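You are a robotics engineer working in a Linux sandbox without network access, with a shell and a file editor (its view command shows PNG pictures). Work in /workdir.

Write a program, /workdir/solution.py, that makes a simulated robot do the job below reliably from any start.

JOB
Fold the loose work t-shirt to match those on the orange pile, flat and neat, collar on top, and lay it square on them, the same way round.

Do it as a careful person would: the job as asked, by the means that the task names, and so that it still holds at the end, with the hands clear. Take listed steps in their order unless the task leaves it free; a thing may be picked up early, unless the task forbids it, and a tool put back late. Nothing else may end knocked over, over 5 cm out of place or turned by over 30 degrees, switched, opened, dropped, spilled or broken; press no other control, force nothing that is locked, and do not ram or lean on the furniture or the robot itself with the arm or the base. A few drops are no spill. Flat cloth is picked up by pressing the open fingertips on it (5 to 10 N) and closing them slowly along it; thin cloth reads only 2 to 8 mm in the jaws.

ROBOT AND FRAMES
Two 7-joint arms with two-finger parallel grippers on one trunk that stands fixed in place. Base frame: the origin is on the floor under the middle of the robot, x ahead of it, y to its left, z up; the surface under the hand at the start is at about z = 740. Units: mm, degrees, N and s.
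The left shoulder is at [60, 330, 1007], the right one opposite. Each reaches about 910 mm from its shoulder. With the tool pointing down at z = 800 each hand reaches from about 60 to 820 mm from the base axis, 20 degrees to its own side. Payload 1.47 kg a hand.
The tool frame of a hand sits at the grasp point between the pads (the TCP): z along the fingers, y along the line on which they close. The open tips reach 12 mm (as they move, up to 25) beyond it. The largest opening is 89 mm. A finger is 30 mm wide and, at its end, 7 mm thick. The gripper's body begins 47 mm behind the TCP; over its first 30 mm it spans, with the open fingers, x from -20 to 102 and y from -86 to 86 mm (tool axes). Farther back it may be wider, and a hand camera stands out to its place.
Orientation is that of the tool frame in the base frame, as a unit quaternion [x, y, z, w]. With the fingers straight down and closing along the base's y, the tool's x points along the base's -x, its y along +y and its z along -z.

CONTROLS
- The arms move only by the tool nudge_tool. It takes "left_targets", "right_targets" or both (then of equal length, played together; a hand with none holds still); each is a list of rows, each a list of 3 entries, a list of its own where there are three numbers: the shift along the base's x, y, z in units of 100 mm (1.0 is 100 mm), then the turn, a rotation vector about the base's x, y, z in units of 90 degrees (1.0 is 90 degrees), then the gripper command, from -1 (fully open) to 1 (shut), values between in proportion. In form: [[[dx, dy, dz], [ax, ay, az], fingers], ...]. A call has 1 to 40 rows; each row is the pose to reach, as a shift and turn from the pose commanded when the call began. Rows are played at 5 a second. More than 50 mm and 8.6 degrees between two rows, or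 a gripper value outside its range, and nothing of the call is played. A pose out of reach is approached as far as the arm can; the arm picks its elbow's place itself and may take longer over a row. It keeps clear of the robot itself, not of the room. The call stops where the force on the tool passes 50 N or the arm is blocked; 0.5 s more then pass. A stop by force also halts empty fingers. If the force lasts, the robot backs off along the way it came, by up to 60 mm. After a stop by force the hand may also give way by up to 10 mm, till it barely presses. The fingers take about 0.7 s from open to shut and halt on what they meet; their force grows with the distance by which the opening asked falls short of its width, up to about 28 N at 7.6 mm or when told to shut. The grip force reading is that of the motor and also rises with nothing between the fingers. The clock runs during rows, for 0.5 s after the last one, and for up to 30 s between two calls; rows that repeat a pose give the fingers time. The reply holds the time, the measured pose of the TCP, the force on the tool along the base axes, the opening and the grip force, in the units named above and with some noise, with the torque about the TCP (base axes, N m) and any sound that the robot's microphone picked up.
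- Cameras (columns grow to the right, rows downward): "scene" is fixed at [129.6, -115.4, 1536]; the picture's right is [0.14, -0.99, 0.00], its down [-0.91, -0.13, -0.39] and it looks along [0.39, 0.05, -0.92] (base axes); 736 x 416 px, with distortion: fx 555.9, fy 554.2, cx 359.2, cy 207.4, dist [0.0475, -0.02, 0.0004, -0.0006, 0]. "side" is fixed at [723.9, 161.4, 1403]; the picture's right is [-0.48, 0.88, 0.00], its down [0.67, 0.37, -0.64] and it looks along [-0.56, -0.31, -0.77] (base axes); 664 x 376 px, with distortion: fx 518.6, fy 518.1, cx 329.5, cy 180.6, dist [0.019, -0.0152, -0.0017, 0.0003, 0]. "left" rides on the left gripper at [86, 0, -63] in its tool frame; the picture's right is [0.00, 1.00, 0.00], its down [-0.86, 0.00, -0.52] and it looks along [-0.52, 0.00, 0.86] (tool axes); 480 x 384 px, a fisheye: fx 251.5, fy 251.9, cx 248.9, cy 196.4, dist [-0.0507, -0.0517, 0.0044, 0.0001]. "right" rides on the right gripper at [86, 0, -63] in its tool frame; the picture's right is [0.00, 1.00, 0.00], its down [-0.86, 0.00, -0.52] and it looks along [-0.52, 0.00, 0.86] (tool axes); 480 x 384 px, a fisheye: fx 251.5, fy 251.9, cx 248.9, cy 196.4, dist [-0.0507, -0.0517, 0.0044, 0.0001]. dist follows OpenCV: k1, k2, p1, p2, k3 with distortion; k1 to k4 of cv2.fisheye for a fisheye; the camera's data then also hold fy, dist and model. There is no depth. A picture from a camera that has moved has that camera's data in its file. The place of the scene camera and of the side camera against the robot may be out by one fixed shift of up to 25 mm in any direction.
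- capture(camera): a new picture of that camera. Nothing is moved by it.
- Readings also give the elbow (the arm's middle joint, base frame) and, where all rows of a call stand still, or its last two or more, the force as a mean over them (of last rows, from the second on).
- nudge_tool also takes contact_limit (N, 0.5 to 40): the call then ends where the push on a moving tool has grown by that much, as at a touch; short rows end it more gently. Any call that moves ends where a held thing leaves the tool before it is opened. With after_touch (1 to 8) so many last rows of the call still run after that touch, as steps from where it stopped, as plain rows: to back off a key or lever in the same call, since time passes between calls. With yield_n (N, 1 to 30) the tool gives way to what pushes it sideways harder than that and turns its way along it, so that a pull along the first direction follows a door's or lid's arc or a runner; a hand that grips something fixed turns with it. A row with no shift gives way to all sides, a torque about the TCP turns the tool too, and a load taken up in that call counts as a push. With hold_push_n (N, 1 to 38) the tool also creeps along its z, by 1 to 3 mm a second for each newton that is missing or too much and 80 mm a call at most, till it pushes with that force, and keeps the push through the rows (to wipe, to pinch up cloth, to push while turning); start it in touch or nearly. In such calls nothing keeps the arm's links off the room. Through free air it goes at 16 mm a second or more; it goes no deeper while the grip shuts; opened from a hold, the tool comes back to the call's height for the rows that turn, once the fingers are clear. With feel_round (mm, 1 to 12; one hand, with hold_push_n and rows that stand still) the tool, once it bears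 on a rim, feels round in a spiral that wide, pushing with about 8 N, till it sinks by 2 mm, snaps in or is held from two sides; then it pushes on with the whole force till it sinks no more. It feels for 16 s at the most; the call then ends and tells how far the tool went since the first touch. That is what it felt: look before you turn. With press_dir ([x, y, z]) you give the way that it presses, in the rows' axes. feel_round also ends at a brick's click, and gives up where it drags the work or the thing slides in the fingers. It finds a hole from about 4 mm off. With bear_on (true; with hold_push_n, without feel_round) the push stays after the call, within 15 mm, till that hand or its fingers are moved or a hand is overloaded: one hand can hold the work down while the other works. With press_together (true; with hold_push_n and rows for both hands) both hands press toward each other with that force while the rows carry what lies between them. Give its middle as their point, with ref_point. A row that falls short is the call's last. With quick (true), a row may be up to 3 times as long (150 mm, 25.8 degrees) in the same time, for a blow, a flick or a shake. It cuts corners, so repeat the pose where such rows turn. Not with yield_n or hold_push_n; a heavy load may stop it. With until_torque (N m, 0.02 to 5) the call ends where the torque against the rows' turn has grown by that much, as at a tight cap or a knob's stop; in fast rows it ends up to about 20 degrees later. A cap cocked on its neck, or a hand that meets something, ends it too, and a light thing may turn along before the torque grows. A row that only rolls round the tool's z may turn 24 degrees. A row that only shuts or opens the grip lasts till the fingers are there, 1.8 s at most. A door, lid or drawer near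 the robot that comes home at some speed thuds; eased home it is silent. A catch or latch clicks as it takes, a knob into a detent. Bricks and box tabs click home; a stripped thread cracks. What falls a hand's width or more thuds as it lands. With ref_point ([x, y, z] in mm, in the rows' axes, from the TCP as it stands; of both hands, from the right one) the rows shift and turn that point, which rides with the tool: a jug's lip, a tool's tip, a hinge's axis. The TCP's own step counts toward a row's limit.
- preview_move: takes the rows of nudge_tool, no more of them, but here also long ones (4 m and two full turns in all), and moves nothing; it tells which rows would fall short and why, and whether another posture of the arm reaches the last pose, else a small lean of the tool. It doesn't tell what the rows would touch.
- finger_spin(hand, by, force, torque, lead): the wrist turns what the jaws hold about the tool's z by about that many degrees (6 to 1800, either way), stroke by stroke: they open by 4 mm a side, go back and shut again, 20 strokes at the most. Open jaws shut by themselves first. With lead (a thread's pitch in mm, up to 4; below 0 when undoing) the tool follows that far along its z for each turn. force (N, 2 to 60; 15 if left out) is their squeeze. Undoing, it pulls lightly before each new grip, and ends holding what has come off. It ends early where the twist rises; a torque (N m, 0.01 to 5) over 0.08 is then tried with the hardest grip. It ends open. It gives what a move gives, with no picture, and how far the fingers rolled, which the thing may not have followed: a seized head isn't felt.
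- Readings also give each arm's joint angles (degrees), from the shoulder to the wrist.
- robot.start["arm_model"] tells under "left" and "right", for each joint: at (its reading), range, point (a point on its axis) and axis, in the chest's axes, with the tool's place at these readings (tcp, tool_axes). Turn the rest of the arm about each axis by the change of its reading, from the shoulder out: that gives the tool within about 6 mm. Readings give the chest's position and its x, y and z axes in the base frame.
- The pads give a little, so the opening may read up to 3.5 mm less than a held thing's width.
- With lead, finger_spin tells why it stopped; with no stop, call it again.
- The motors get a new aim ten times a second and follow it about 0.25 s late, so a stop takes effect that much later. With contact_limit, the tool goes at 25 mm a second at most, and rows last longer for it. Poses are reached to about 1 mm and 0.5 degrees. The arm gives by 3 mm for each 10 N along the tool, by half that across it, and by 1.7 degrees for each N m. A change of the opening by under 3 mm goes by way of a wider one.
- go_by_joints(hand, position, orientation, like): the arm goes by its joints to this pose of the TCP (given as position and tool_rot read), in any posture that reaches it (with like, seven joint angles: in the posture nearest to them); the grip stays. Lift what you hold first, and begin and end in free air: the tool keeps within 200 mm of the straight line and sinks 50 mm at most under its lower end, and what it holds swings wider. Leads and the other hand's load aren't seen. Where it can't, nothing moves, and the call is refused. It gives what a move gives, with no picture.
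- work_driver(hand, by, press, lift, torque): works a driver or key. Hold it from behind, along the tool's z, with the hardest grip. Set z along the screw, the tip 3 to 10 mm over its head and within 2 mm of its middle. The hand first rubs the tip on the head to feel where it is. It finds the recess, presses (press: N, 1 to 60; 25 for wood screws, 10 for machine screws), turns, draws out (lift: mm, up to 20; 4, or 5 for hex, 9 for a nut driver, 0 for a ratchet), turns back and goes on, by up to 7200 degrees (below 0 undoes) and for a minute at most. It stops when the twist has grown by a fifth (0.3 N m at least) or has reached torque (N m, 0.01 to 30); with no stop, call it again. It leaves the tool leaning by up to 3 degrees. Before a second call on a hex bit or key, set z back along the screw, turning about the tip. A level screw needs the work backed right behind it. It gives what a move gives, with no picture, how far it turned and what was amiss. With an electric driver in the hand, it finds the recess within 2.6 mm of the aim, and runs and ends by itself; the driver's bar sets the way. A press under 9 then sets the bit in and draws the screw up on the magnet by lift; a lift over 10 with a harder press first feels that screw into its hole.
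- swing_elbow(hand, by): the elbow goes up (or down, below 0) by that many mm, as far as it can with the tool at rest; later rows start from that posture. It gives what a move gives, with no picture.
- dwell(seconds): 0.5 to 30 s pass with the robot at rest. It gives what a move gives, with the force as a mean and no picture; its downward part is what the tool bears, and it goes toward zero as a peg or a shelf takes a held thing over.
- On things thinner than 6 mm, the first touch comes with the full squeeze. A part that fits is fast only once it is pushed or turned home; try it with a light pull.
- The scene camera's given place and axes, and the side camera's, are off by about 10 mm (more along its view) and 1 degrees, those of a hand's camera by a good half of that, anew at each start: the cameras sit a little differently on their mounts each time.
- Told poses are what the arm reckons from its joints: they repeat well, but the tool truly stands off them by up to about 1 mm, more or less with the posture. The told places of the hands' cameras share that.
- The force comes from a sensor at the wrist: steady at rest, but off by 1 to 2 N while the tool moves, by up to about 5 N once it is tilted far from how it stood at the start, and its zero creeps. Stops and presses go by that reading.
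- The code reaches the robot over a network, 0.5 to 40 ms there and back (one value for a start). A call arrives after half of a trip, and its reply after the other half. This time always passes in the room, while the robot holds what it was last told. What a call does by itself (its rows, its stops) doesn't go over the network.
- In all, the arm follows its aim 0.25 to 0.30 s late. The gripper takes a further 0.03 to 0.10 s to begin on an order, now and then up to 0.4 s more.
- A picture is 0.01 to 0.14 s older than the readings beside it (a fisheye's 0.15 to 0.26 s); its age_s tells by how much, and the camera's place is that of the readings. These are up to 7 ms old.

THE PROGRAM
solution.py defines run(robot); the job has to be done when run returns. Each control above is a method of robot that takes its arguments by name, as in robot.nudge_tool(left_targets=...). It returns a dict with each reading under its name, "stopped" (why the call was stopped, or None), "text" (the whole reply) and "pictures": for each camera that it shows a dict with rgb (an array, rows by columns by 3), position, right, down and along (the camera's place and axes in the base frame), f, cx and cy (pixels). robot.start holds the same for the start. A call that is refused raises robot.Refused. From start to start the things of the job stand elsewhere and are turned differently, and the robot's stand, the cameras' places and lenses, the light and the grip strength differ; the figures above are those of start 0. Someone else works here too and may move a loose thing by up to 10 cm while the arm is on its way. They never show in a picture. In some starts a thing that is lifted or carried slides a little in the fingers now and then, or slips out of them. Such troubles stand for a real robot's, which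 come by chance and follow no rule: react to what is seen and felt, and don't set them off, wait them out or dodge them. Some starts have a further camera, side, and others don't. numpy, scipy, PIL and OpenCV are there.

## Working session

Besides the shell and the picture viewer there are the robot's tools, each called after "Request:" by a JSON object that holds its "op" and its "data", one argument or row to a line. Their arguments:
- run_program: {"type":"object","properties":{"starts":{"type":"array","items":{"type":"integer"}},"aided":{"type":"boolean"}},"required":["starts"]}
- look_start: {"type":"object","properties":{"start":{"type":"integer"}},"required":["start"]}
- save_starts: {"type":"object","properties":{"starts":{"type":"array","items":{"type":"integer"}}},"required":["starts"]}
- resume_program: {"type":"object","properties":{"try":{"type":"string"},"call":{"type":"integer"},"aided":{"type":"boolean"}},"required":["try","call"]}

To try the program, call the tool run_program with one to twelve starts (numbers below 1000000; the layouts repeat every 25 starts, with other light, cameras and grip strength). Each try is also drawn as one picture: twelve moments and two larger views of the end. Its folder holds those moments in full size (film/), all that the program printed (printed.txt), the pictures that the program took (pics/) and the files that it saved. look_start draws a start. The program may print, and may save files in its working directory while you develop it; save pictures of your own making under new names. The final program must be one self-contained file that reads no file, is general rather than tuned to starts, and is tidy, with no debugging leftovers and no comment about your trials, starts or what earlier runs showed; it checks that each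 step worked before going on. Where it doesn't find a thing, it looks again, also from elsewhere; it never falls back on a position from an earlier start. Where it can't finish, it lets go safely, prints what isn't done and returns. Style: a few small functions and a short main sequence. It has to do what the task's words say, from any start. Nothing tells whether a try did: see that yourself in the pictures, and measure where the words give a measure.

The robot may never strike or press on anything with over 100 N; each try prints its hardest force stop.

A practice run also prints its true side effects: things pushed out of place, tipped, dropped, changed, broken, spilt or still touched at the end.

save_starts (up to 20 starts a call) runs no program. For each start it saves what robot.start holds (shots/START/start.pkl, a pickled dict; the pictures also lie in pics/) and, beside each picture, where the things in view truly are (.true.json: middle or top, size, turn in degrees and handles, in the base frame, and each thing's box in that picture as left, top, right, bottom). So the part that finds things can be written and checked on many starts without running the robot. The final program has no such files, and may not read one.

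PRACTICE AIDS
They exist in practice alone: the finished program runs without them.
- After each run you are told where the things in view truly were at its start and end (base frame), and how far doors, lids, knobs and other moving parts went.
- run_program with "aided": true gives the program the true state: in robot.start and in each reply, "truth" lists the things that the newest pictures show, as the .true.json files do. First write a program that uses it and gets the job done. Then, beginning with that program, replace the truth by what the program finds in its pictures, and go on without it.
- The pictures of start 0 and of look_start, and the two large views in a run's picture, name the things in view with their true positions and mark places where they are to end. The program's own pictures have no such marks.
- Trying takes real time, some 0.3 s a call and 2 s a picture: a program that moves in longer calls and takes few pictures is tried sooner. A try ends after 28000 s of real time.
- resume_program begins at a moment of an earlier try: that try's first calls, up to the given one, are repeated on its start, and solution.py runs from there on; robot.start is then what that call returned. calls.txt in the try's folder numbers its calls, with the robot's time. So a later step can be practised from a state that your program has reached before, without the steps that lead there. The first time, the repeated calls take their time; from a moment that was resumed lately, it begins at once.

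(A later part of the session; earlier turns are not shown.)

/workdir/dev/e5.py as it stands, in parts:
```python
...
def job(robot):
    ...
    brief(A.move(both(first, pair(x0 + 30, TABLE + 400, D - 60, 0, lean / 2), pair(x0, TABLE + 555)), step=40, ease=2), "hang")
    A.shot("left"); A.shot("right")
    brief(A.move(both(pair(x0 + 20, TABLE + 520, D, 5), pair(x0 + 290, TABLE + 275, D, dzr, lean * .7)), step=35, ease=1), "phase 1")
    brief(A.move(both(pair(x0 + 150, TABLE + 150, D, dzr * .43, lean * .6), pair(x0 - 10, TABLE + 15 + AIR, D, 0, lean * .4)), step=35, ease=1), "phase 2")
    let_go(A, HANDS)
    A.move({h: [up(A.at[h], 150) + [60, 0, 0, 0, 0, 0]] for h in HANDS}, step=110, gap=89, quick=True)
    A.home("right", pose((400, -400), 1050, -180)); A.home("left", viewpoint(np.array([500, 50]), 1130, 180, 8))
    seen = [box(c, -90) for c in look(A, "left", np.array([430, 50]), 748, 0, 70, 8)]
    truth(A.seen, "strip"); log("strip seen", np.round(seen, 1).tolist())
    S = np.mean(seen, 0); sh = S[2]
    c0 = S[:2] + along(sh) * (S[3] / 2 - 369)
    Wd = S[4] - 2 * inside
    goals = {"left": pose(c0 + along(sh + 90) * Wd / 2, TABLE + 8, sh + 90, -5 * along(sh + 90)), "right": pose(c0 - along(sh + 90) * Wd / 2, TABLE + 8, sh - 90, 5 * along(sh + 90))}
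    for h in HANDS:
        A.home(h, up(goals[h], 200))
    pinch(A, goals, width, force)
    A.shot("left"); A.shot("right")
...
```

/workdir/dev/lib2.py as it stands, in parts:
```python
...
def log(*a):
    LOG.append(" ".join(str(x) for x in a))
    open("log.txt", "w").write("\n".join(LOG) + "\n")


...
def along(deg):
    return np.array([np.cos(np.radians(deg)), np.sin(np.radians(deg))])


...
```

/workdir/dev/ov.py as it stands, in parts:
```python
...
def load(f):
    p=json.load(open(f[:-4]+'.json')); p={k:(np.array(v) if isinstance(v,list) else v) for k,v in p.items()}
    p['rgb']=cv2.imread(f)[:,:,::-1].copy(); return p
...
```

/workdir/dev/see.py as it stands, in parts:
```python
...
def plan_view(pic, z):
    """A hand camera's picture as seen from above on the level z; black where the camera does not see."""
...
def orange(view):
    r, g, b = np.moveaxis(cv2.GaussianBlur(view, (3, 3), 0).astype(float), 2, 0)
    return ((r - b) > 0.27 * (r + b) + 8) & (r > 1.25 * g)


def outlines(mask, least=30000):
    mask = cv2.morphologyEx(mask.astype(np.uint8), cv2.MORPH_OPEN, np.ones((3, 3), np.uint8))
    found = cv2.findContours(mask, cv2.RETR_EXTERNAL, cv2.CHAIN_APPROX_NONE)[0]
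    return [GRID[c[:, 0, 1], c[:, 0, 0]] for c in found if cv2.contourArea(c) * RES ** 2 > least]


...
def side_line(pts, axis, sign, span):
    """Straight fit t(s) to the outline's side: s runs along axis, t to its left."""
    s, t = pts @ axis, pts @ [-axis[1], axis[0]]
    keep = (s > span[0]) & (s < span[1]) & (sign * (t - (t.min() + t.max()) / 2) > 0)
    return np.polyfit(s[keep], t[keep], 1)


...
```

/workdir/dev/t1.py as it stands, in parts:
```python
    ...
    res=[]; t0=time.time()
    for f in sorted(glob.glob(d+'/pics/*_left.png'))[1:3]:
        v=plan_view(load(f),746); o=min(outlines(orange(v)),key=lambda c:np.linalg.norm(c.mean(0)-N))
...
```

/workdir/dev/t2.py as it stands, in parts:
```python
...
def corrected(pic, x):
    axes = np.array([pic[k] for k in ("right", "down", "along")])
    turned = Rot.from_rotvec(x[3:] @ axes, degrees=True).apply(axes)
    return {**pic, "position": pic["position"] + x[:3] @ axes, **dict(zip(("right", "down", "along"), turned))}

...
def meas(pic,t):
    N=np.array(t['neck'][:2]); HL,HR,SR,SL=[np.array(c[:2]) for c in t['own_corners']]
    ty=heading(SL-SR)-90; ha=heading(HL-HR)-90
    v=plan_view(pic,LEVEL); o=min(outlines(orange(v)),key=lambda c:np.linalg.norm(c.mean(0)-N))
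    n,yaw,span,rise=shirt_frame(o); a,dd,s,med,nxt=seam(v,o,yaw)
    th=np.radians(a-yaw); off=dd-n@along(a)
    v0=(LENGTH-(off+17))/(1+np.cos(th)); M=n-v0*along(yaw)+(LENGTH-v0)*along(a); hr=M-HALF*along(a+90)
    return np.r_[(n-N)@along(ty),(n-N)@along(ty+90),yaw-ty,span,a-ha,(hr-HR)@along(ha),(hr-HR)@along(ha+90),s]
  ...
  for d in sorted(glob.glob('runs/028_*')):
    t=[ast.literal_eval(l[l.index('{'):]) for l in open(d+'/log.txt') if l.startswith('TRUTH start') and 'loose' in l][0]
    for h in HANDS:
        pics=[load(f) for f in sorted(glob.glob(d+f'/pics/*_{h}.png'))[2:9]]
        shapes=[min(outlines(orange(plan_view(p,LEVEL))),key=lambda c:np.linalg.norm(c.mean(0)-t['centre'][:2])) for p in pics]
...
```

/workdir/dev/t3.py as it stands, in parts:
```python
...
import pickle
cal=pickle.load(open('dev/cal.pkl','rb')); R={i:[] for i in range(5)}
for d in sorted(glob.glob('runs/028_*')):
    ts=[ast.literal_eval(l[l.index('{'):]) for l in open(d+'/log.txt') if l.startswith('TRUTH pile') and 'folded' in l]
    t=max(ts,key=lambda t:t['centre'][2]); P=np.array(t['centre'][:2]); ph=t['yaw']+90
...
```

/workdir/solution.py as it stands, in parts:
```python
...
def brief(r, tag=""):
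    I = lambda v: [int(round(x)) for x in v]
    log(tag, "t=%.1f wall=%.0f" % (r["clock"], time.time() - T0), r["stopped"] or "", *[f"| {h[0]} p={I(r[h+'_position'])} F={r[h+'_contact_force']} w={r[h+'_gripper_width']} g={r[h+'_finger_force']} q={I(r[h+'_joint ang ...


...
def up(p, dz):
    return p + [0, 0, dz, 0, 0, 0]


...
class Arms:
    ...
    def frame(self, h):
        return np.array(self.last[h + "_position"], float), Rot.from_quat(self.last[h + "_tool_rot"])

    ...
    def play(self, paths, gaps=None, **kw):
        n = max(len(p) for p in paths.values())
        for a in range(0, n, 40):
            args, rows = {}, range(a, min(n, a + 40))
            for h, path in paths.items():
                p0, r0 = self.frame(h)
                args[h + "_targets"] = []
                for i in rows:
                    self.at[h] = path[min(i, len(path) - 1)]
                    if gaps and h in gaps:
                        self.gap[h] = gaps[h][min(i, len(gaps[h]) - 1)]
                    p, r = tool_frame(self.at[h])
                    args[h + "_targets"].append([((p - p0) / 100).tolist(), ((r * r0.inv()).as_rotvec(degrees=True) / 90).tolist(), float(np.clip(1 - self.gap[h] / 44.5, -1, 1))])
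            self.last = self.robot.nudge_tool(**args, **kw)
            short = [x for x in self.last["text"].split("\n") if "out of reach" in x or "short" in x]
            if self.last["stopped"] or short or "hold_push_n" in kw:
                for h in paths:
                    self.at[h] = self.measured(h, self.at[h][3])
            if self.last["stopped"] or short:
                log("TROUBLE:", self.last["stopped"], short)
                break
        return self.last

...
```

View /workdir/dev/m.png

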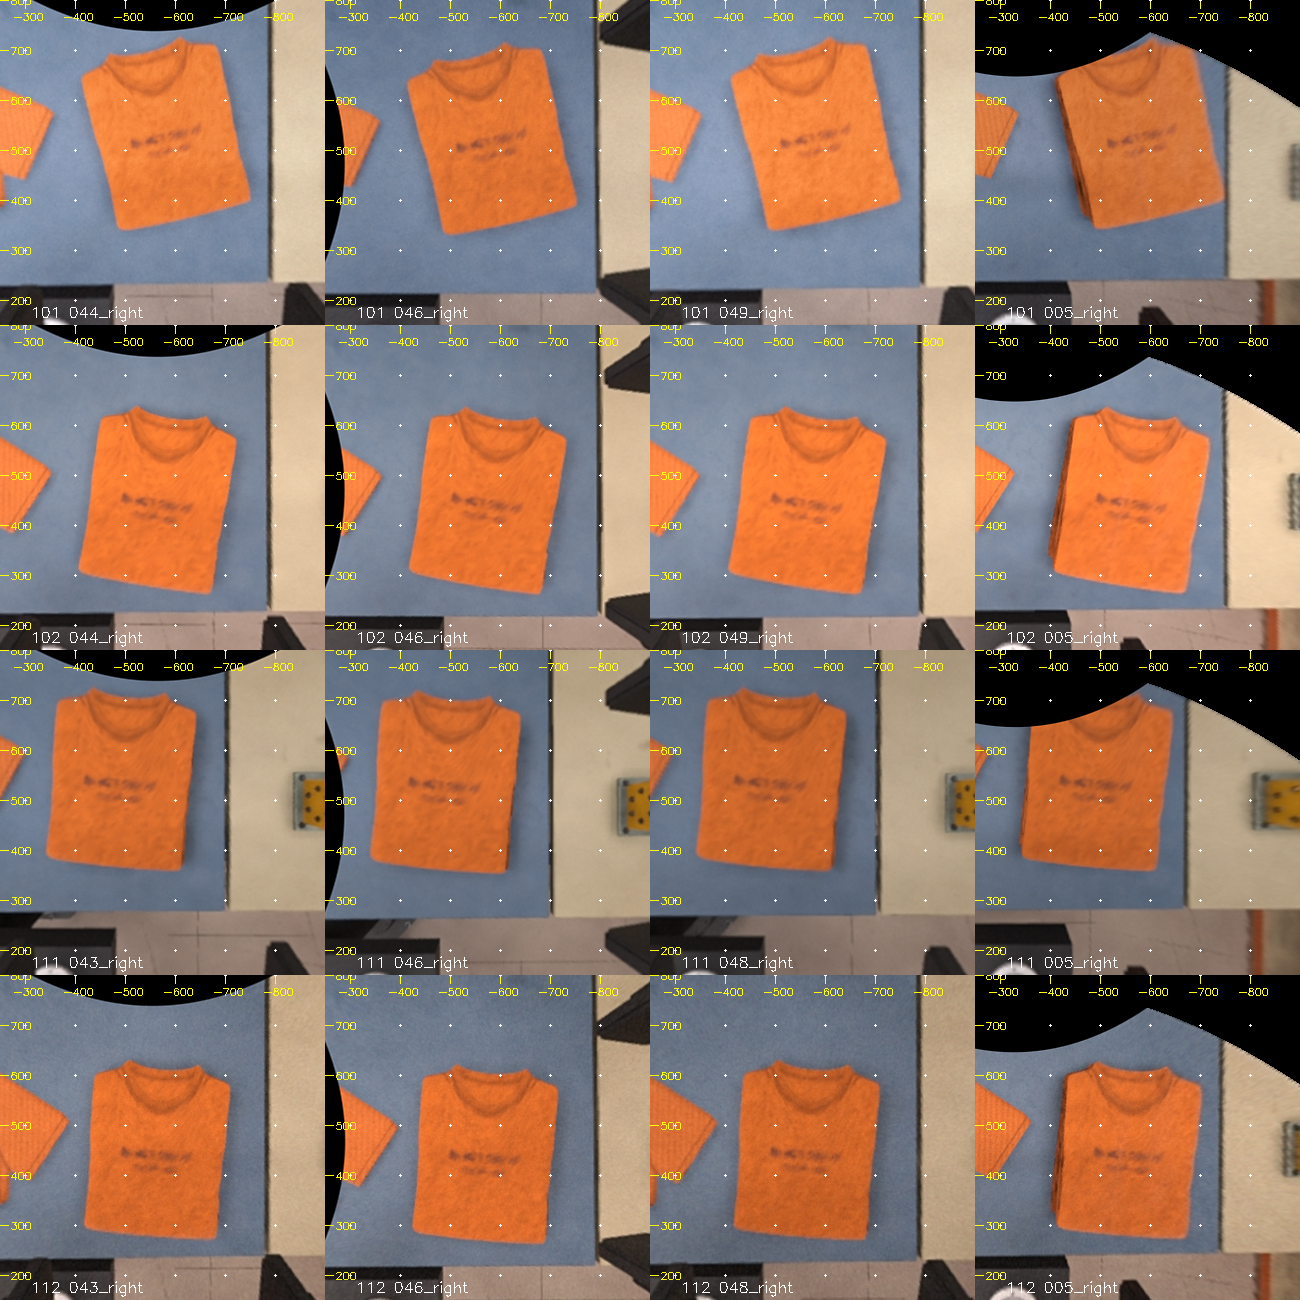

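```bash
cd /workdir; cat > dev/t4.py <<'EOF'
import sys; sys.argv=['x']; sys.path.insert(0,'dev')
from t2 import *
def T(d,tag): 
    r=[ast.literal_eval(l[l.index('{'):]) for l in open(d+'/log.txt') if l.startswith('TRUTH '+tag) and 'loose' in l]
    return r[0] if r else None
R=[];Q=[]
for d in sorted(glob.glob('runs/026_*')):
    t=T(d,'open'); HL,HR,SR,SL=[np.array(c[:2]) for c in t['own_corners']]
    fs=sorted(glob.glob(d+'/pics/*_left.png')); rs=[]
    for f in fs[1:3]:
        o=min(outlines(orange(plan_view(load(f),744))),key=lambda c:np.linalg.norm(c.mean(0)-t['centre'][:2]))
        line=side_line(o,along(90),1,(o[:,1].min()+70,o[:,1].max()-100)); a=np.degrees(np.arctan(line[0])); m=along(a); f_=along(a+90); R0=np.array([-line[1],0])
        hem=o[np.argmax(o@along(a-60))]; tip=o[np.argmax(o@along(a+15))]
        rs.append(np.r_[(hem-HL)@m,(hem-HL)@f_,(tip-SL)@m,(tip-SL)@f_,(hem-R0)@m,(tip-R0)@m,np.ptp(o@f_),R0[0],a,(np.array(t['neck'][:2])-R0)@m])
    R.append(np.mean(rs,0)); print(d[9:],np.round(R[-1]))
    u=T(d,'upright'); N=np.array(u['neck'][:2])
    S=[np.mean(ast.literal_eval(l[l.index('['):]),0) for l in open(d+'/log.txt') if l.startswith('strip seen')][0]
    pic=load(fs[8]); os_=outlines(orange(plan_view(pic,748)))
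    o=min(os_,key=lambda c:np.linalg.norm(c-N,axis=1).min()); back=-along(S[2])
    Q.append(((o-N)@back).max()); print('    ',fs[8][-12:],np.round(pic['position']),'tips beyond neck',round(Q[-1]),'strip',S.round())
print(np.mean(R,0).round(1),np.std(R,0).round(1),np.mean(Q),np.std(Q))
EOF
python dev/t4.py; python dev/ov.py 026_start[0-3] 4 2.2 746 180 850 -320 520 left:1 left:5 left:8 left:9
```

```text
start0 [ -2.  -6.  19. -17. 378. 517. 706. 257.  -1. 145.]
     073_left.png [ 614.   98. 1081.] tips beyond neck 17 strip [411. 107. -91. 700. 275.  -0.]
start1 [ -9. -11.  18. -25. 382. 516. 708. 255.  -3. 137.]
     073_left.png [ 619.   88. 1077.] tips beyond neck 21 strip [413. 103. -93. 701. 273.  -0.]
start19 [  7.   5.  11. -22. 366. 501. 691. 264.  -1. 138.]
     072_left.png [ 617.   94. 1078.] tips beyond neck 15 strip [416. 101. -91. 683. 269.   2.]
start2 [  6. -15.  23. -12. 391. 532. 722. 251.  -1. 152.]
     071_left.png [ 596.  102. 1076.] tips beyond neck 20 strip [408. 105. -91. 716. 276.   1.]
start24 [  0.  -5.  16. -26. 379. 505. 700. 258.  -2. 139.]
     072_left.png [ 595.   94. 1077.] tips beyond neck 15 strip [406. 102. -92. 692. 263.   0.]
start3 [  6.  -7.  21. -19. 367. 517. 707. 262.  -1. 140.]
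     073_left.png [ 629.   80. 1081.] tips beyond neck 13 strip [414.  95. -92. 701. 280.   1.]
start4 [ 17.  -6.  33. -28. 370. 497. 696. 252.  -2. 151.]
     073_left.png [ 593.  100. 1071.] tips beyond neck 21 strip [404.  97. -92. 687. 273.  -1.]
start5 [  9.  -2.  18. -16. 374. 520. 710. 257.  -2. 145.]
     082_left.png [ 610.   87. 1080.] tips beyond neck 17 strip [412.  97. -92. 701. 271.   1.]
start6 [ -7.   1.  11. -26. 363. 504. 688. 267.  -1. 136.]
     083_left.png [ 608.   93. 1076.] tips beyond neck 12 strip [416.  95. -91. 680. 274.   0.]
start7 [  3. -14.  21. -19. 375. 525. 717. 258.  -2. 145.]
     083_left.png [ 622.   98. 1082.] tips beyond neck 29 strip [412. 102. -91. 709. 277.   0.]
start8 [  0.  -1.  14. -19. 367. 512. 695. 261.  -1. 142.]
     073_left.png [ 615.   87. 1079.] tips beyond neck 15 strip [413.  96. -91. 690. 274.   1.]
start9 [ -5. -12.  18. -19. 375. 512. 708. 261.  -1. 142.]
     082_left.png [ 625.   96. 1081.] tips beyond neck 24 strip [412. 100. -91. 701. 273.  -0.]
[  2.1  -6.1  18.6 -20.6 373.9 513.1 704.  258.6  -1.5 142.6] [7.2 5.9 5.8 4.7 7.6 9.7 9.9 4.5 0.6 4.9] 18.381115028254605 4.744030104015551
```

View /workdir/dev/m.png

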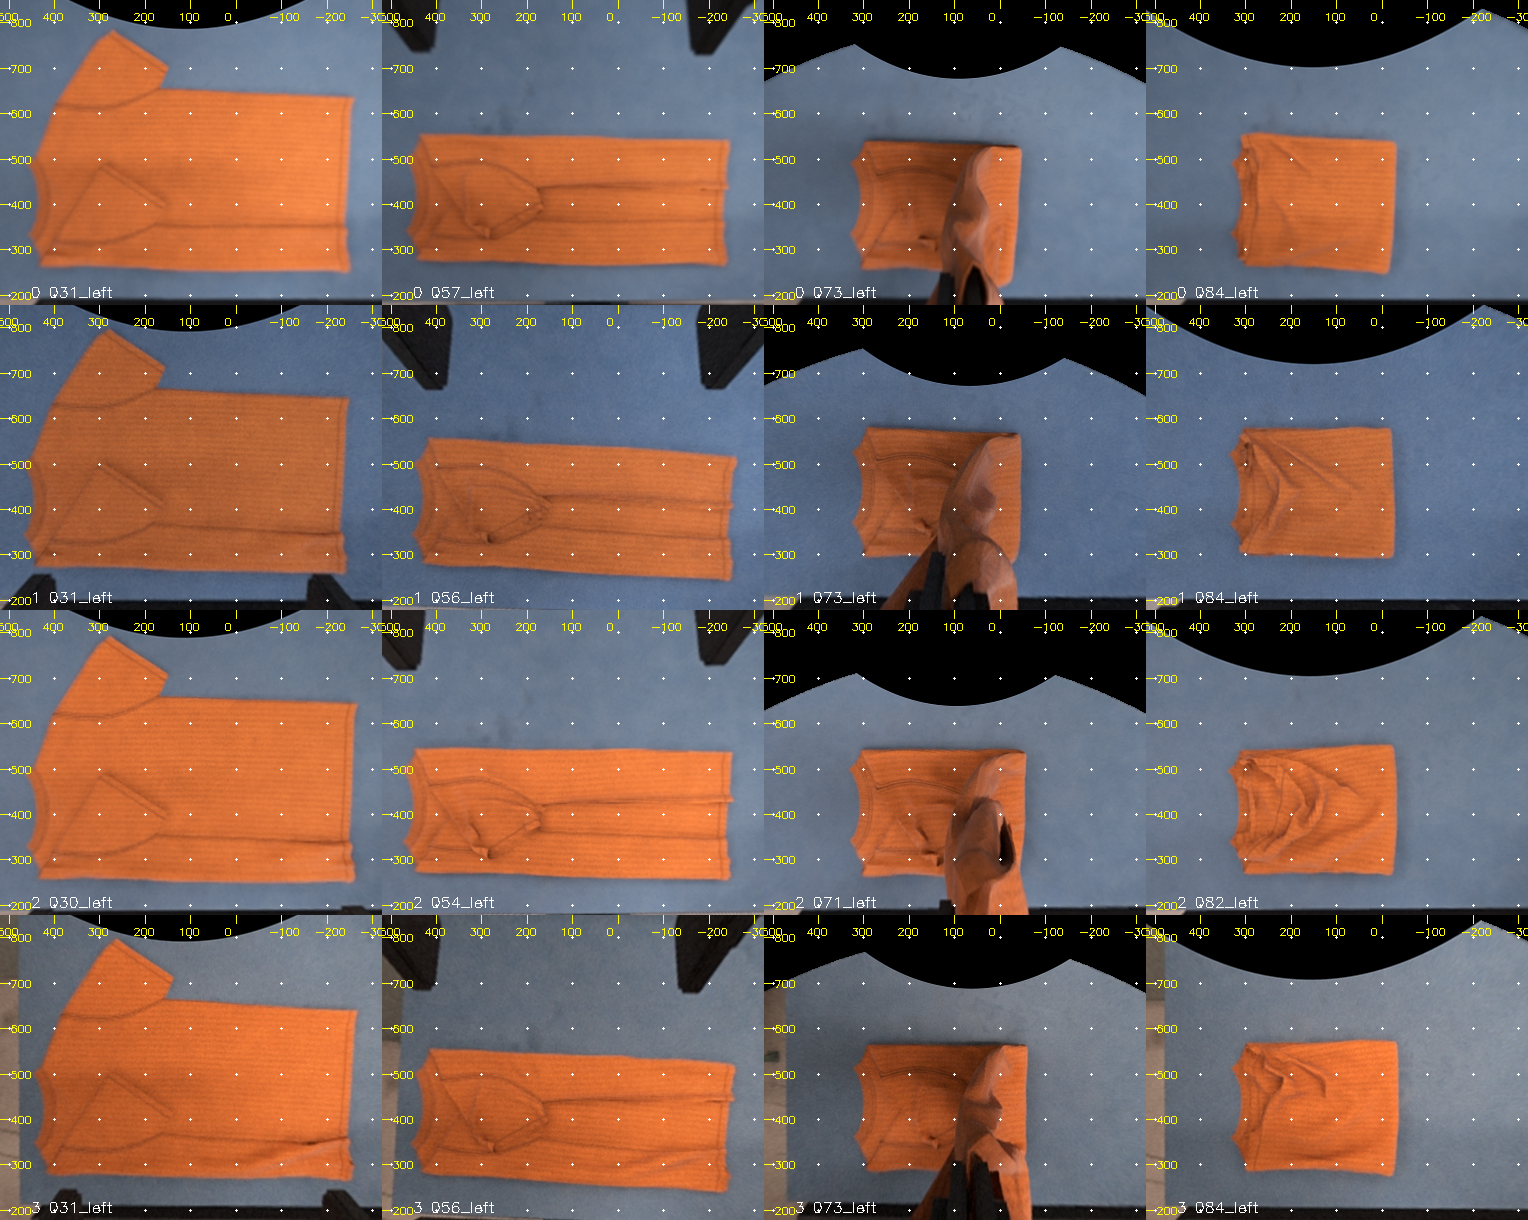

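```bash
cd /workdir; cat > dev/final.py <<'EOF'
"""Fold the loose t-shirt like those on the pile and lay it square on them.

The shirt is hung by its hem and one shoulder and laid on its front, which folds that side in.
The other side is folded in, then the hem up to the collar. The pile is slid within reach of
both hands, the packet is laid on it collar up, and the pile is slid back to its place.

Lengths are in mm and angles in degrees, in the base frame.
"""
import re
from typing import NamedTuple

import cv2
import numpy as np
from numpy.linalg import norm
from scipy.interpolate import interp1d
from scipy.ndimage import gaussian_filter1d
from scipy.optimize import least_squares
from scipy.spatial import cKDTree
from scipy.spatial.transform import Rotation as Rot

HANDS = ("left", "right")
SIDE = {"left": 1, "right": -1}
SHOULDER = {hand: np.array([60, 330 * SIDE[hand], 1007]) for hand in HANDS}
DOWN = Rot.from_quat([0, 1, 0, 0])
TIP, OPEN_TIP = 25, 12  # how far shut and open fingertips reach beyond the TCP
OPEN, EMPTY = 89, 1.2  # the widest opening, and what shut jaws read at most with nothing in them
TABLE = 741
FLAT = TABLE + 3  # the level of cloth that lies flat
SHIRT_LENGTH, SHIRT_WIDTH, SLEEVE_SPAN = 677, 494, 750
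TRIES = 4

CELL = 2.0  # of a plan view, whose cells lie at GRID
GRID = np.stack(np.meshgrid(np.arange(1000, 100, -CELL), np.arange(700, -900, -CELL), indexing="ij"), -1)
FINGER_ROW = 235  # a hand camera shows the fingers below this row


class Trouble(Exception):
    """The job cannot go on."""


class Missed(Trouble):
    """A step went wrong in a way that allows another try."""


# ---------------------------------------------------------------- geometry

def along(angle):
    return np.array([np.cos(np.radians(angle)), np.sin(np.radians(angle))])


def heading_of(vector):
    return np.degrees(np.arctan2(vector[1], vector[0]))


class Frame(NamedTuple):
    """A place and heading on the table, with the size of what lies there."""
    origin: np.ndarray
    heading: float
    length: float = 0
    width: float = 0

    def way(self, ahead, left=0):
        return ahead * along(self.heading) + left * along(self.heading + 90)

    def at(self, ahead, left=0):
        return self.origin + self.way(ahead, left)

    def local(self, points):
        """How far ahead and how far to the left the points lie."""
        return np.array([along(self.heading), along(self.heading + 90)]) @ (points - self.origin).T


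def pose(xy, z, yaw, lean=(0, 0), gap=0):
    """The place of the shut fingertips, the hand's yaw, the fingers' lean toward x and y, and their gap."""
    return np.array([*xy[:2], z, yaw, *lean, gap], float)


def shifted(p, rise=0, xy=(0, 0), gap=None):
    return pose(p[:2] + xy, p[2] + rise, p[3], p[4:6], p[6] if gap is None else gap)


def tilt(lean):
    return Rot.from_rotvec([lean[1], -lean[0], 0], degrees=True)


def tool_frame(p):
    rotation = tilt(p[4:6]) * Rot.from_euler("z", p[3], degrees=True) * DOWN
    return p[:3] - rotation.apply([0, 0, TIP]), rotation


def stretch(hand, p):
    """How far the pose takes the wrist from the shoulder; the arm is straight at about 650."""
    tcp, rotation = tool_frame(p)
    axis = rotation.apply([0, 0, 1])
    wrist = tcp - 247 * axis - SHOULDER[hand]
    return np.hypot(wrist @ axis, norm(np.cross(wrist, axis)) - 76)


def reachable(hand, p, most=625, way=None):
    """The pose with its fingers leaning outward (along way, if given) as far as the arm's reach asks."""
    outward = along(heading_of(p[:2] - SHOULDER[hand][:2]))
    way = outward if way is None else way * np.sign(way @ outward)
    leaning = [p + np.r_[0, 0, 0, 0, angle * way, 0] for angle in range(80)]
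    return min(leaning, key=lambda q: max(most, stretch(hand, q)))


def spaced(stops, step, ease):
    """Rows through the stops (poses by hand), at most step apart and slower for ease rows at each end."""
    ways = np.array([[stop[hand] for hand in stops[0]] for stop in stops])
    change = np.diff(ways, axis=0)
    turn = abs(change[..., 3]) + norm(change[..., 4:6], axis=2)
    cost = [norm(change[..., :3], axis=2) / step, turn / (22 if step > 50 else 7.5), abs(change[..., 6]) / 15]
    marks = np.r_[0, np.cumsum(np.max(cost, axis=(0, 2)) + 1e-6)]
    count = np.arange(1, np.ceil(marks[-1]) + ease + 1)
    done = np.cumsum(np.minimum(ease + 1, np.minimum(count, count[::-1])))
    times = done / done[-1] * marks[-1]
    rows = interp1d(marks, ways, axis=0)(times)
    rows[..., 6] = ways[np.searchsorted(marks, times), :, 6]
    return [dict(zip(stops[0], row)) for row in rows]


# ---------------------------------------------------------------- arms

class Arms:
    """Both arms, moved by poses, and their cameras."""

    def __init__(self, robot):
        self.robot = robot
        self.mount = {hand: np.zeros(6) for hand in HANDS}
        self.trail = []
        self.read(robot.start, {hand: pose((0, 0), 0, 0, gap=OPEN) for hand in HANDS})

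    def tool(self, hand):
        return np.array(self.reply[hand + "_position"]), Rot.from_quat(self.reply[hand + "_tool_rot"])

    def width(self, hand):
        return self.reply[hand + "_gripper_width"]

    def read(self, reply, asked):
        """Take the hands' poses from a reply; the poses asked for give the gap and the yaw's whole turns."""
        self.reply, self.at = reply, {}
        for hand, p in asked.items():
            tcp, rotation = self.tool(hand)
            axis = rotation.apply([0, 0, 1])
            lean = along(heading_of(axis)) * np.degrees(np.arctan2(norm(axis[:2]), -axis[2]))
            yaw = heading_of((tilt(lean).inv() * rotation).apply([-1, 0, 0]))
            tip = tcp + TIP * axis
            self.at[hand] = pose(tip, tip[2], p[3] + (yaw - p[3] + 180) % 360 - 180, lean, p[6])

    def swing(self, hand, p):
        """Go through free air by the joints, into a posture with the elbow up."""
        p = shifted(reachable(hand, p), gap=self.at[hand][6])
        tcp, rotation = tool_frame(p)
        turn = -SIDE[hand] * heading_of(p[:2] - SHOULDER[hand][:2])
        like = [turn, -10, 0, 105, 0, 85, SIDE[hand] * p[3] - 180 + turn]
        reply = self.robot.go_by_joints(hand=hand, position=tcp.tolist(), orientation=rotation.as_quat().tolist(), like=like)
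        self.read(reply, {**self.at, hand: p})
        self.trail = [self.at]
        if reply["stopped"]:
            raise Missed(reply["stopped"])

    def park(self, hand):
        p = pose((440, 350 * SIDE[hand]), 1070, 180 * SIDE[hand])
        if norm(p[:4] - self.at[hand][:4]) > 10:
            self.swing(hand, p)

    def target(self, hand, p):
        (tcp, rotation), (now, turned) = tool_frame(p), self.tool(hand)
        turn = (rotation * turned.inv()).as_rotvec(degrees=True)
        return [((tcp - now) / 100).tolist(), (turn / 90).tolist(), float(1 - 2 * p[6] / OPEN)]

    def play(self, rows, **options):
        """Play rows (poses by hand) in one call; returns those that are still to be played."""
        targets = {hand + "_targets": [self.target(hand, row[hand]) for row in rows[:40]] for hand in rows[0]}
        reply = self.robot.nudge_tool(**targets, **options)
        halt = re.search(r"row (\d+)", reply["stopped"] or "")
        played = int(halt[1]) - 1 if halt else 40
        self.trail += [{**self.at, **row} for row in rows[:played]]
        self.read(reply, self.trail[-1])
        return rows[played:]

    def move(self, *stops, step=35, ease=0, holding=False):
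        """Take the hands together through the stops; after a halt, go on more slowly."""
        halts = 0
        while stops:
            start = {hand: self.at[hand] for hand in stops[0]}
            stops = self.play(spaced([start, *stops], step, ease), quick=step > 50)
            if holding and any(self.at[hand][6] == 0 and self.width(hand) < EMPTY for hand in HANDS):
                raise Missed("the cloth slipped out of the fingers")
            if self.reply["stopped"]:
                halts, step = halts + 1, min(step / 2, 20)
                if halts > 2:
                    raise Trouble(self.reply["stopped"])

    def let_go(self, gap, draw=(0, 0)):
        """Open the shut hands a little, drawing them off the cloth, and lift them clear."""
        held = {hand: p for hand, p in self.at.items() if p[6] == 0}
        self.play([{hand: shifted(p, 0, np.multiply(draw, k), gap) for hand, p in held.items()} for k in (0.3, 1)])
        self.move({hand: reachable(hand, shifted(p, 70, draw, gap), 635) for hand, p in held.items()}, step=20)
        self.move({hand: reachable(hand, shifted(p, 200, (30, 0), OPEN)) for hand, p in held.items()}, step=110)
        self.trail = [self.at]

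    def go_back(self):
        """Retrace the moves since the hands were last free, which puts down what they hold."""
        self.move(*self.trail[::-1])
        self.trail = [self.at]

    def picture(self, hand):
        self.read(self.robot.dwell(seconds=0.5), self.at)
        return self.robot.capture(camera=hand)["pictures"][hand]


# ---------------------------------------------------------------- seeing

def camera(picture, mount):
    """The camera's place and axes, put right by the shift and turn of its mount."""
    axes = np.array([picture[key] for key in ("right", "down", "along")])
    return picture["position"] + mount[:3] @ axes, Rot.from_rotvec(mount[3:] @ axes, degrees=True).apply(axes)


class View:
    """A hand camera's picture as seen from above on a level, and the outlines of the orange things in it."""

    def __init__(self, picture, mount, level):
        self.picture, self.level = picture, level
        eye, axes = camera(picture, mount)
        x, y, depth = np.moveaxis((np.insert(GRID, 2, level, axis=2) - eye) @ axes.T, 2, 0)
        angle = np.arctan2(np.hypot(x, y), depth)
        scale = angle * np.polyval([*picture["dist"][3::-1], 1], angle ** 2) / (np.hypot(x, y) + 1e-9)
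        columns, rows = picture["f"] * x * scale + picture["cx"], picture["fy"] * y * scale + picture["cy"]
        self.seen = (angle < 1.05) & (rows > 1) & (rows < FINGER_ROW) & (columns > 1) & (columns < picture["rgb"].shape[1] - 2)
        self.rgb = cv2.remap(np.ascontiguousarray(picture["rgb"]), np.float32(columns), np.float32(rows), cv2.INTER_LINEAR)
        red, green, blue = np.moveaxis(cv2.GaussianBlur(self.rgb, (3, 3), 0).astype(float), 2, 0)
        self.orange = self.seen & (red - blue > 0.27 * (red + blue) + 8) & (red > 1.25 * green)
        solid = cv2.morphologyEx(np.uint8(self.orange), cv2.MORPH_OPEN, np.ones((3, 3)))
        found = sorted(cv2.findContours(solid, cv2.RETR_EXTERNAL, cv2.CHAIN_APPROX_NONE)[0], key=cv2.contourArea)
        self.outlines = [GRID[c[:, 0, 1], c[:, 0, 0]] for c in found if cv2.contourArea(c) * CELL ** 2 > 20000]

    def cloth(self, near):
        if not self.outlines:
            raise Missed("no cloth is in view")
        return Cloth(min(self.outlines, key=lambda outline: norm(outline.mean(0) - near[:2])), self)


class Cloth(NamedTuple):
    outline: np.ndarray
    view: View

    def place(self):
        return np.r_[(self.outline.min(0) + self.outline.max(0)) / 2, self.view.level]

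    def cells(self):
        corners = np.int32(np.round((GRID[0, 0] - self.outline) / CELL))[:, ::-1]
        return cv2.fillPoly(np.zeros(GRID.shape[:2], np.uint8), [corners.copy()], 1)

    def is_whole(self):
        return self.view.seen[cv2.dilate(self.cells(), np.ones((5, 5))) > 0].all()

    def has_moved(self, view, near):
        """Whether a later view shows it lying otherwise round that point."""
        differs = view.seen & (view.orange != self.cells()) & (norm(GRID - near, axis=2) < 140)
        return cv2.erode(np.uint8(differs), np.ones((9, 9))).sum() * CELL ** 2 > 200


def snap(arms, hand, level):
    return View(arms.picture(hand), arms.mount[hand], level)


def view_from(arms, hand, xy, level, z=1200, yaw=180):
    """The view with the hand's camera over xy and the other hand out of the way."""
    p = pose((0, 0), z, yaw * SIDE[hand], -13 * along(yaw * SIDE[hand]), OPEN)
    tcp, rotation = tool_frame(p)
    p = reachable(hand, shifted(p, 0, xy[:2] - (tcp + rotation.apply([86, 0, -63]))[:2]))
    arms.park("left" if hand == "right" else "right")
    arms.swing(hand, p)
    arms.move({hand: p}, step=110)
    return snap(arms, hand, level)


def look(arms, place):
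    """The cloth at place (x, y, level), seen whole and from straight above."""
    hand = "left" if place[1] > -150 else "right"
    for aside in ((0, 0), (0, 0), (0, 0), (50, 0), (-50, 0), (0, 200), (0, -200)):
        view = view_from(arms, hand, place[:2] + aside, place[2])
        if view.outlines:
            cloth = view.cloth(place)
            if cloth.is_whole() and norm(cloth.place() - place) < 50:
                return cloth
            place = cloth.place()
    raise Trouble("the cloth cannot be seen whole")


def find_both(arms):
    """Rough views of the loose shirt, which is the largest orange thing, and of the pile."""
    for y in (-280, -450, -100):
        view = view_from(arms, "right", np.array([480, y]), FLAT)
        if len(view.outlines) > 1:
            return Cloth(view.outlines[-1], view), Cloth(view.outlines[-2], view)
    raise Trouble("the shirt and the pile are not both in view")


def calibrate(arms, hand, place):
    """Find how the hand's camera sits on its mount, such that its views of the flat shirt agree."""
    def misfit(mount):
        shapes = []
        for cloth in cloths:
            (told, told_axes), (eye, axes) = (camera(cloth.view.picture, m) for m in (arms.mount[hand], mount))
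            rays = (np.insert(cloth.outline, 2, FLAT, axis=1) - told) @ told_axes.T @ axes
            shapes.append((eye + rays * (FLAT - eye[2]) / rays[:, 2:])[:, :2])
        first, points = shapes[0], np.vstack(shapes[1:])[::6]
        normals = (np.roll(first, 3, 0) - np.roll(first, -3, 0))[:, ::-1] * (1, -1)
        nearest = cKDTree(first).query(points)[1]
        gaps = np.sum((points - first[nearest]) * normals[nearest], axis=1) / (norm(normals[nearest], axis=1) + 1e-9)
        return np.r_[gaps, mount * (0.3, 0.3, 0.2, 3, 3, 3)]

    for _ in range(TRIES):
        cloths = [view_from(arms, hand, place[:2] + (ahead, aside * SIDE[hand]), FLAT, z, yaw).cloth(place)
                  for ahead, aside, z, yaw in ((0, 50, 1200, 180), (0, 250, 1200, 180), (140, 100, 930, 180), (-60, 150, 1130, 20))]
        fit = least_squares(misfit, np.zeros(6), loss="cauchy", f_scale=2, x_scale=(5, 5, 5, 0.5, 0.5, 0.5), max_nfev=30)
        if np.median(abs(fit.fun)) < 2.5:
            arms.mount[hand] = fit.x
            return
        place = cloths[0].place()
    raise Trouble("the views of the shirt do not agree")


def farthest(points, heading):
    return points[np.argmax(points @ along(heading))]


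def side_of(outline, facing):
    """The straight side of an outline that faces roughly that way, as a frame that points out of it."""
    for _ in range(5):
        frame = Frame(outline.mean(0), facing)
        ahead, left = frame.local(outline)
        keep = (ahead > ahead.max() / 2) & (left > left.min() + 55) & (left < left.max() - 55)
        slope, offset = np.polyfit(left[keep], ahead[keep], 1)
        facing -= np.degrees(np.arctan(slope))
    return Frame(frame.at(offset), facing)


def oblong(cloth, toward):
    """The frame in the middle of an oblong cloth whose long sides run roughly toward that heading."""
    left, right = side_of(cloth.outline, toward + 90), side_of(cloth.outline, toward - 90)
    frame = Frame((left.origin + right.origin) / 2, (left.heading + right.heading) / 2)
    ahead = frame.local(cloth.outline)[0]
    middle = frame.at((ahead.min() + ahead.max()) / 2)
    return Frame(middle, frame.heading, np.ptp(ahead) + CELL, norm(left.origin - right.origin) + CELL)


def neck_of(shirt):
    """The frame at the neck of a shirt with both sleeves spread, pointing out of the collar."""
    heading = 0
    for _ in range(2):
        left, right = farthest(shirt.outline, heading + 75), farthest(shirt.outline, heading - 75)
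        heading = heading_of(left - right) - 90
    frame = Frame((left + right) / 2, heading)
    ahead, aside = frame.local(shirt.outline)
    rise = ahead[abs(aside) < 15].max()
    if abs(norm(left - right) - SLEEVE_SPAN) > 70 or not 90 < rise < 210:
        raise Missed("the shirt does not lie with its sleeves spread and its collar away from the robot")
    return Frame(frame.at(rise), heading)


def hem_of(shirt, neck):
    """The frame in the middle of the hem, which lies turned up on the chest; its seam is the longest dark line."""
    red = np.log(shirt.view.rgb[..., 0] + 1.0)
    inner = cv2.erode(shirt.cells(), np.ones((13, 13))) > 0
    dark, points = (cv2.GaussianBlur(red, (0, 0), 3) - red)[inner], GRID[inner] - neck.origin
    lines = []
    for skew in np.arange(-35, 35, 0.25):
        bins = np.int32(np.round(points @ along(neck.heading + skew))) + 1000
        sums = gaussian_filter1d(np.bincount(bins, dark - dark.mean()), 1.5)
        lines.append((sums.max(), skew, sums.argmax() - 1000))
    strength, skew, seam = max(lines)
    if strength < 4 * np.median([line[0] for line in lines]):
        raise Missed("the hem cannot be made out")
    crease = (SHIRT_LENGTH - seam - 14) / (1 + np.cos(np.radians(skew)))
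    return Frame(neck.at(-crease) + (SHIRT_LENGTH - crease) * along(neck.heading + skew), neck.heading + skew)


def loose_side(shirt):
    """Of a shirt with its near side folded in: that fold, pointing across it, and the far hem corner and sleeve tip."""
    side = side_of(shirt.outline, 180)
    fold = Frame(side.origin, side.heading - 180)
    left = fold.local(shirt.outline)[1]
    return fold, farthest(shirt.outline[left < -100], fold.heading - 60), farthest(shirt.outline[left > 50], fold.heading + 15)


def lies_open(shirt):
    fold, corner, tip = loose_side(shirt)
    length = np.ptp(fold.local(shirt.outline)[1])
    return length > SHIRT_LENGTH - 50 and fold.local(corner)[0] > 0.62 * SHIRT_WIDTH and fold.local(tip)[0] > 0.58 * SLEEVE_SPAN


def measure_pile(arms, place):
    """The pile, seen on the level at which a light touch finds its top."""
    arms.park("left")
    arms.swing("right", pose(place, TABLE + 150, -180))
    start = arms.at["right"]
    if not arms.play([{"right": shifted(start, -depth, gap=OPEN)} for depth in range(4, 152, 4)], contact_limit=3):
        raise Trouble("the top of the pile cannot be felt")
    top = arms.at["right"][2] + TIP - OPEN_TIP
    arms.move({"right": start})
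    pile = look(arms, np.r_[place[:2], top])
    frame, moments = oblong(pile, 0), cv2.moments(np.float32(pile.outline))
    if frame.length < frame.width or frame.local(np.array([moments["m10"], moments["m01"]]) / moments["m00"])[0] > 0:
        raise Trouble("the collars of the pile do not point away from the robot")
    return pile


# ---------------------------------------------------------------- handling

def pinch(arms, cloth, goals, force, sweep=(0, 0), least=EMPTY):
    """Press the open fingers on the cloth at the goals and shut them slowly, while the hands shift by sweep."""
    arms.move({hand: reachable(hand, shifted(p, 90), 640) for hand, p in goals.items()}, step=45)
    if any(cloth.has_moved(snap(arms, hand, cloth.view.level), p[:2]) for hand, p in goals.items()):
        raise Missed("the cloth has moved")
    arms.move({hand: reachable(hand, shifted(p, 40), 643) for hand, p in goals.items()}, goals, step=25)
    wide = max(p[6] for p in goals.values())
    rows = [{hand: shifted(p, 0, np.multiply(sweep, 1 - gap / wide), gap) for hand, p in goals.items()}
            for gap in (wide, wide, *np.arange(wide, 7, -5), 0, 0)]
    for _ in range(TRIES):
        rows = rows and arms.play(rows, hold_push_n=force, press_dir=[0, 0, -1])
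    if rows or any(arms.width(hand) < least for hand in goals):
        raise Missed("the fingers did not get hold of the cloth")


def abreast(frame, ahead, z, lean=0):
    """Poses for both hands, the frame's width apart, with their fingers shutting along its heading."""
    splay = np.interp(frame.width, (150, 240), (11, 4))
    left = pose(frame.at(ahead, frame.width / 2), z, frame.heading + 270, frame.way(lean, -splay))
    right = pose(frame.at(ahead, -frame.width / 2), z, frame.heading - 90, frame.way(lean, splay))
    round_trunk = along(heading_of(left[:2] - SHOULDER["left"][:2]) - np.interp(left[0], (220, 380), (24, 0)))
    return {"left": reachable("left", left, 628, round_trunk), "right": reachable("right", right, 628)}


def grip_end(arms, cloth, inset, bite, gap, lean, force, sweep, least):
    """Take the right-hand end of an oblong cloth in both hands; returns the frame between them."""
    frame = oblong(cloth, -90)
    ahead, left = frame.local(cloth.outline)
    over = abreast(Frame(np.array([450, np.clip(frame.at(frame.length / 2)[1], -150, 40)]), -90, 0, 360), 0, TABLE + 200)
    goals = {}
    for hand in HANDS:
        aside = SIDE[hand] * (frame.width / 2 - inset)
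        edge = np.median(ahead[(ahead > 0) & (abs(left - aside) < 20)])
        p = pose(frame.at(edge - bite + gap / 2, aside), TABLE + 8, frame.heading + 90 + 180 * SIDE[hand],
                 frame.way(-lean, -SIDE[hand] * (inset - 25) * 0.225), gap)
        goals[hand] = reachable(hand, reachable(hand, p, 642, frame.way(0, 1)), 643)
        arms.swing(hand, over[hand])
    pinch(arms, cloth, goals, force, frame.way(-sweep), least)
    left, right = (arms.at[hand][:2] for hand in HANDS)
    return Frame((left + right) / 2, frame.heading, frame.length, (left - right) @ frame.way(0, 1))


def draw_nearer(arms, shirt, neck, distance):
    """Drag the shirt toward the right arm by its doubled part."""
    grip = pose(neck.at(-338, -150), TABLE + 8, neck.heading - 170, gap=50)
    arms.swing("right", shifted(grip, 150))
    pinch(arms, shirt, {"right": grip}, 5)
    held, by = shifted(arms.at["right"], 10), distance * along(neck.heading - 130)
    arms.move({"right": held}, {"right": shifted(held, 0, by)}, step=20)
    arms.let_go(30)
    return shirt.place() + (*by, 0)


def turn_over(arms, shirt, pile_edge):
    """Hang the shirt by its hem and right shoulder and lay it on its front, from the far side toward the robot."""
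    neck = neck_of(shirt)
    hem = hem_of(shirt, neck)
    arms.park("left")
    beyond = norm(hem.at(0, -122) - SHOULDER["right"][:2]) - 680
    if beyond > 0:
        return draw_nearer(arms, shirt, neck, beyond + 15)

    edge = reachable("right", pose(hem.at(-3, -162), TABLE + 7, hem.heading - 270, hem.way(-6), 36), 635, hem.way(0, 1))
    arms.swing("right", shifted(edge, 150))
    pinch(arms, shirt, {"right": edge}, 2.5)
    held, aloft = arms.at["right"], pose(neck.at(-330, -200), TABLE + 285, neck.heading - 240, neck.way(20))
    way = shifted(held, 40, hem.way(-20)), shifted((held + aloft) / 2, 30), aloft
    arms.move(*({"right": p} for p in way), ease=1, holding=True)
    shoulder = reachable("left", pose(neck.at(-32, -146), TABLE + 3, neck.heading + 180, gap=36), 635, neck.way(1))
    pinch(arms, shirt, {"left": shoulder}, 5)

    y = max(90, pile_edge + 417)

    def across(x, rise, yaw, right_lean, left_lean, span=634):
        return {"left": pose((x, y + span / 2), TABLE + rise, 270, (left_lean, 0)),
                "right": pose((x, y - span / 2), TABLE + rise, -180 - yaw, right_lean * along(90 - yaw))}

    lifted = {"left": shifted(arms.at["left"], 120, (-20, 0)), "right": shifted(aloft, 10)}
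    arms.move(lifted, across(520, 400, 30, 50, 30, 574), across(600, 555, 20, 70, 50), across(830, 555, 42, 75, 70),
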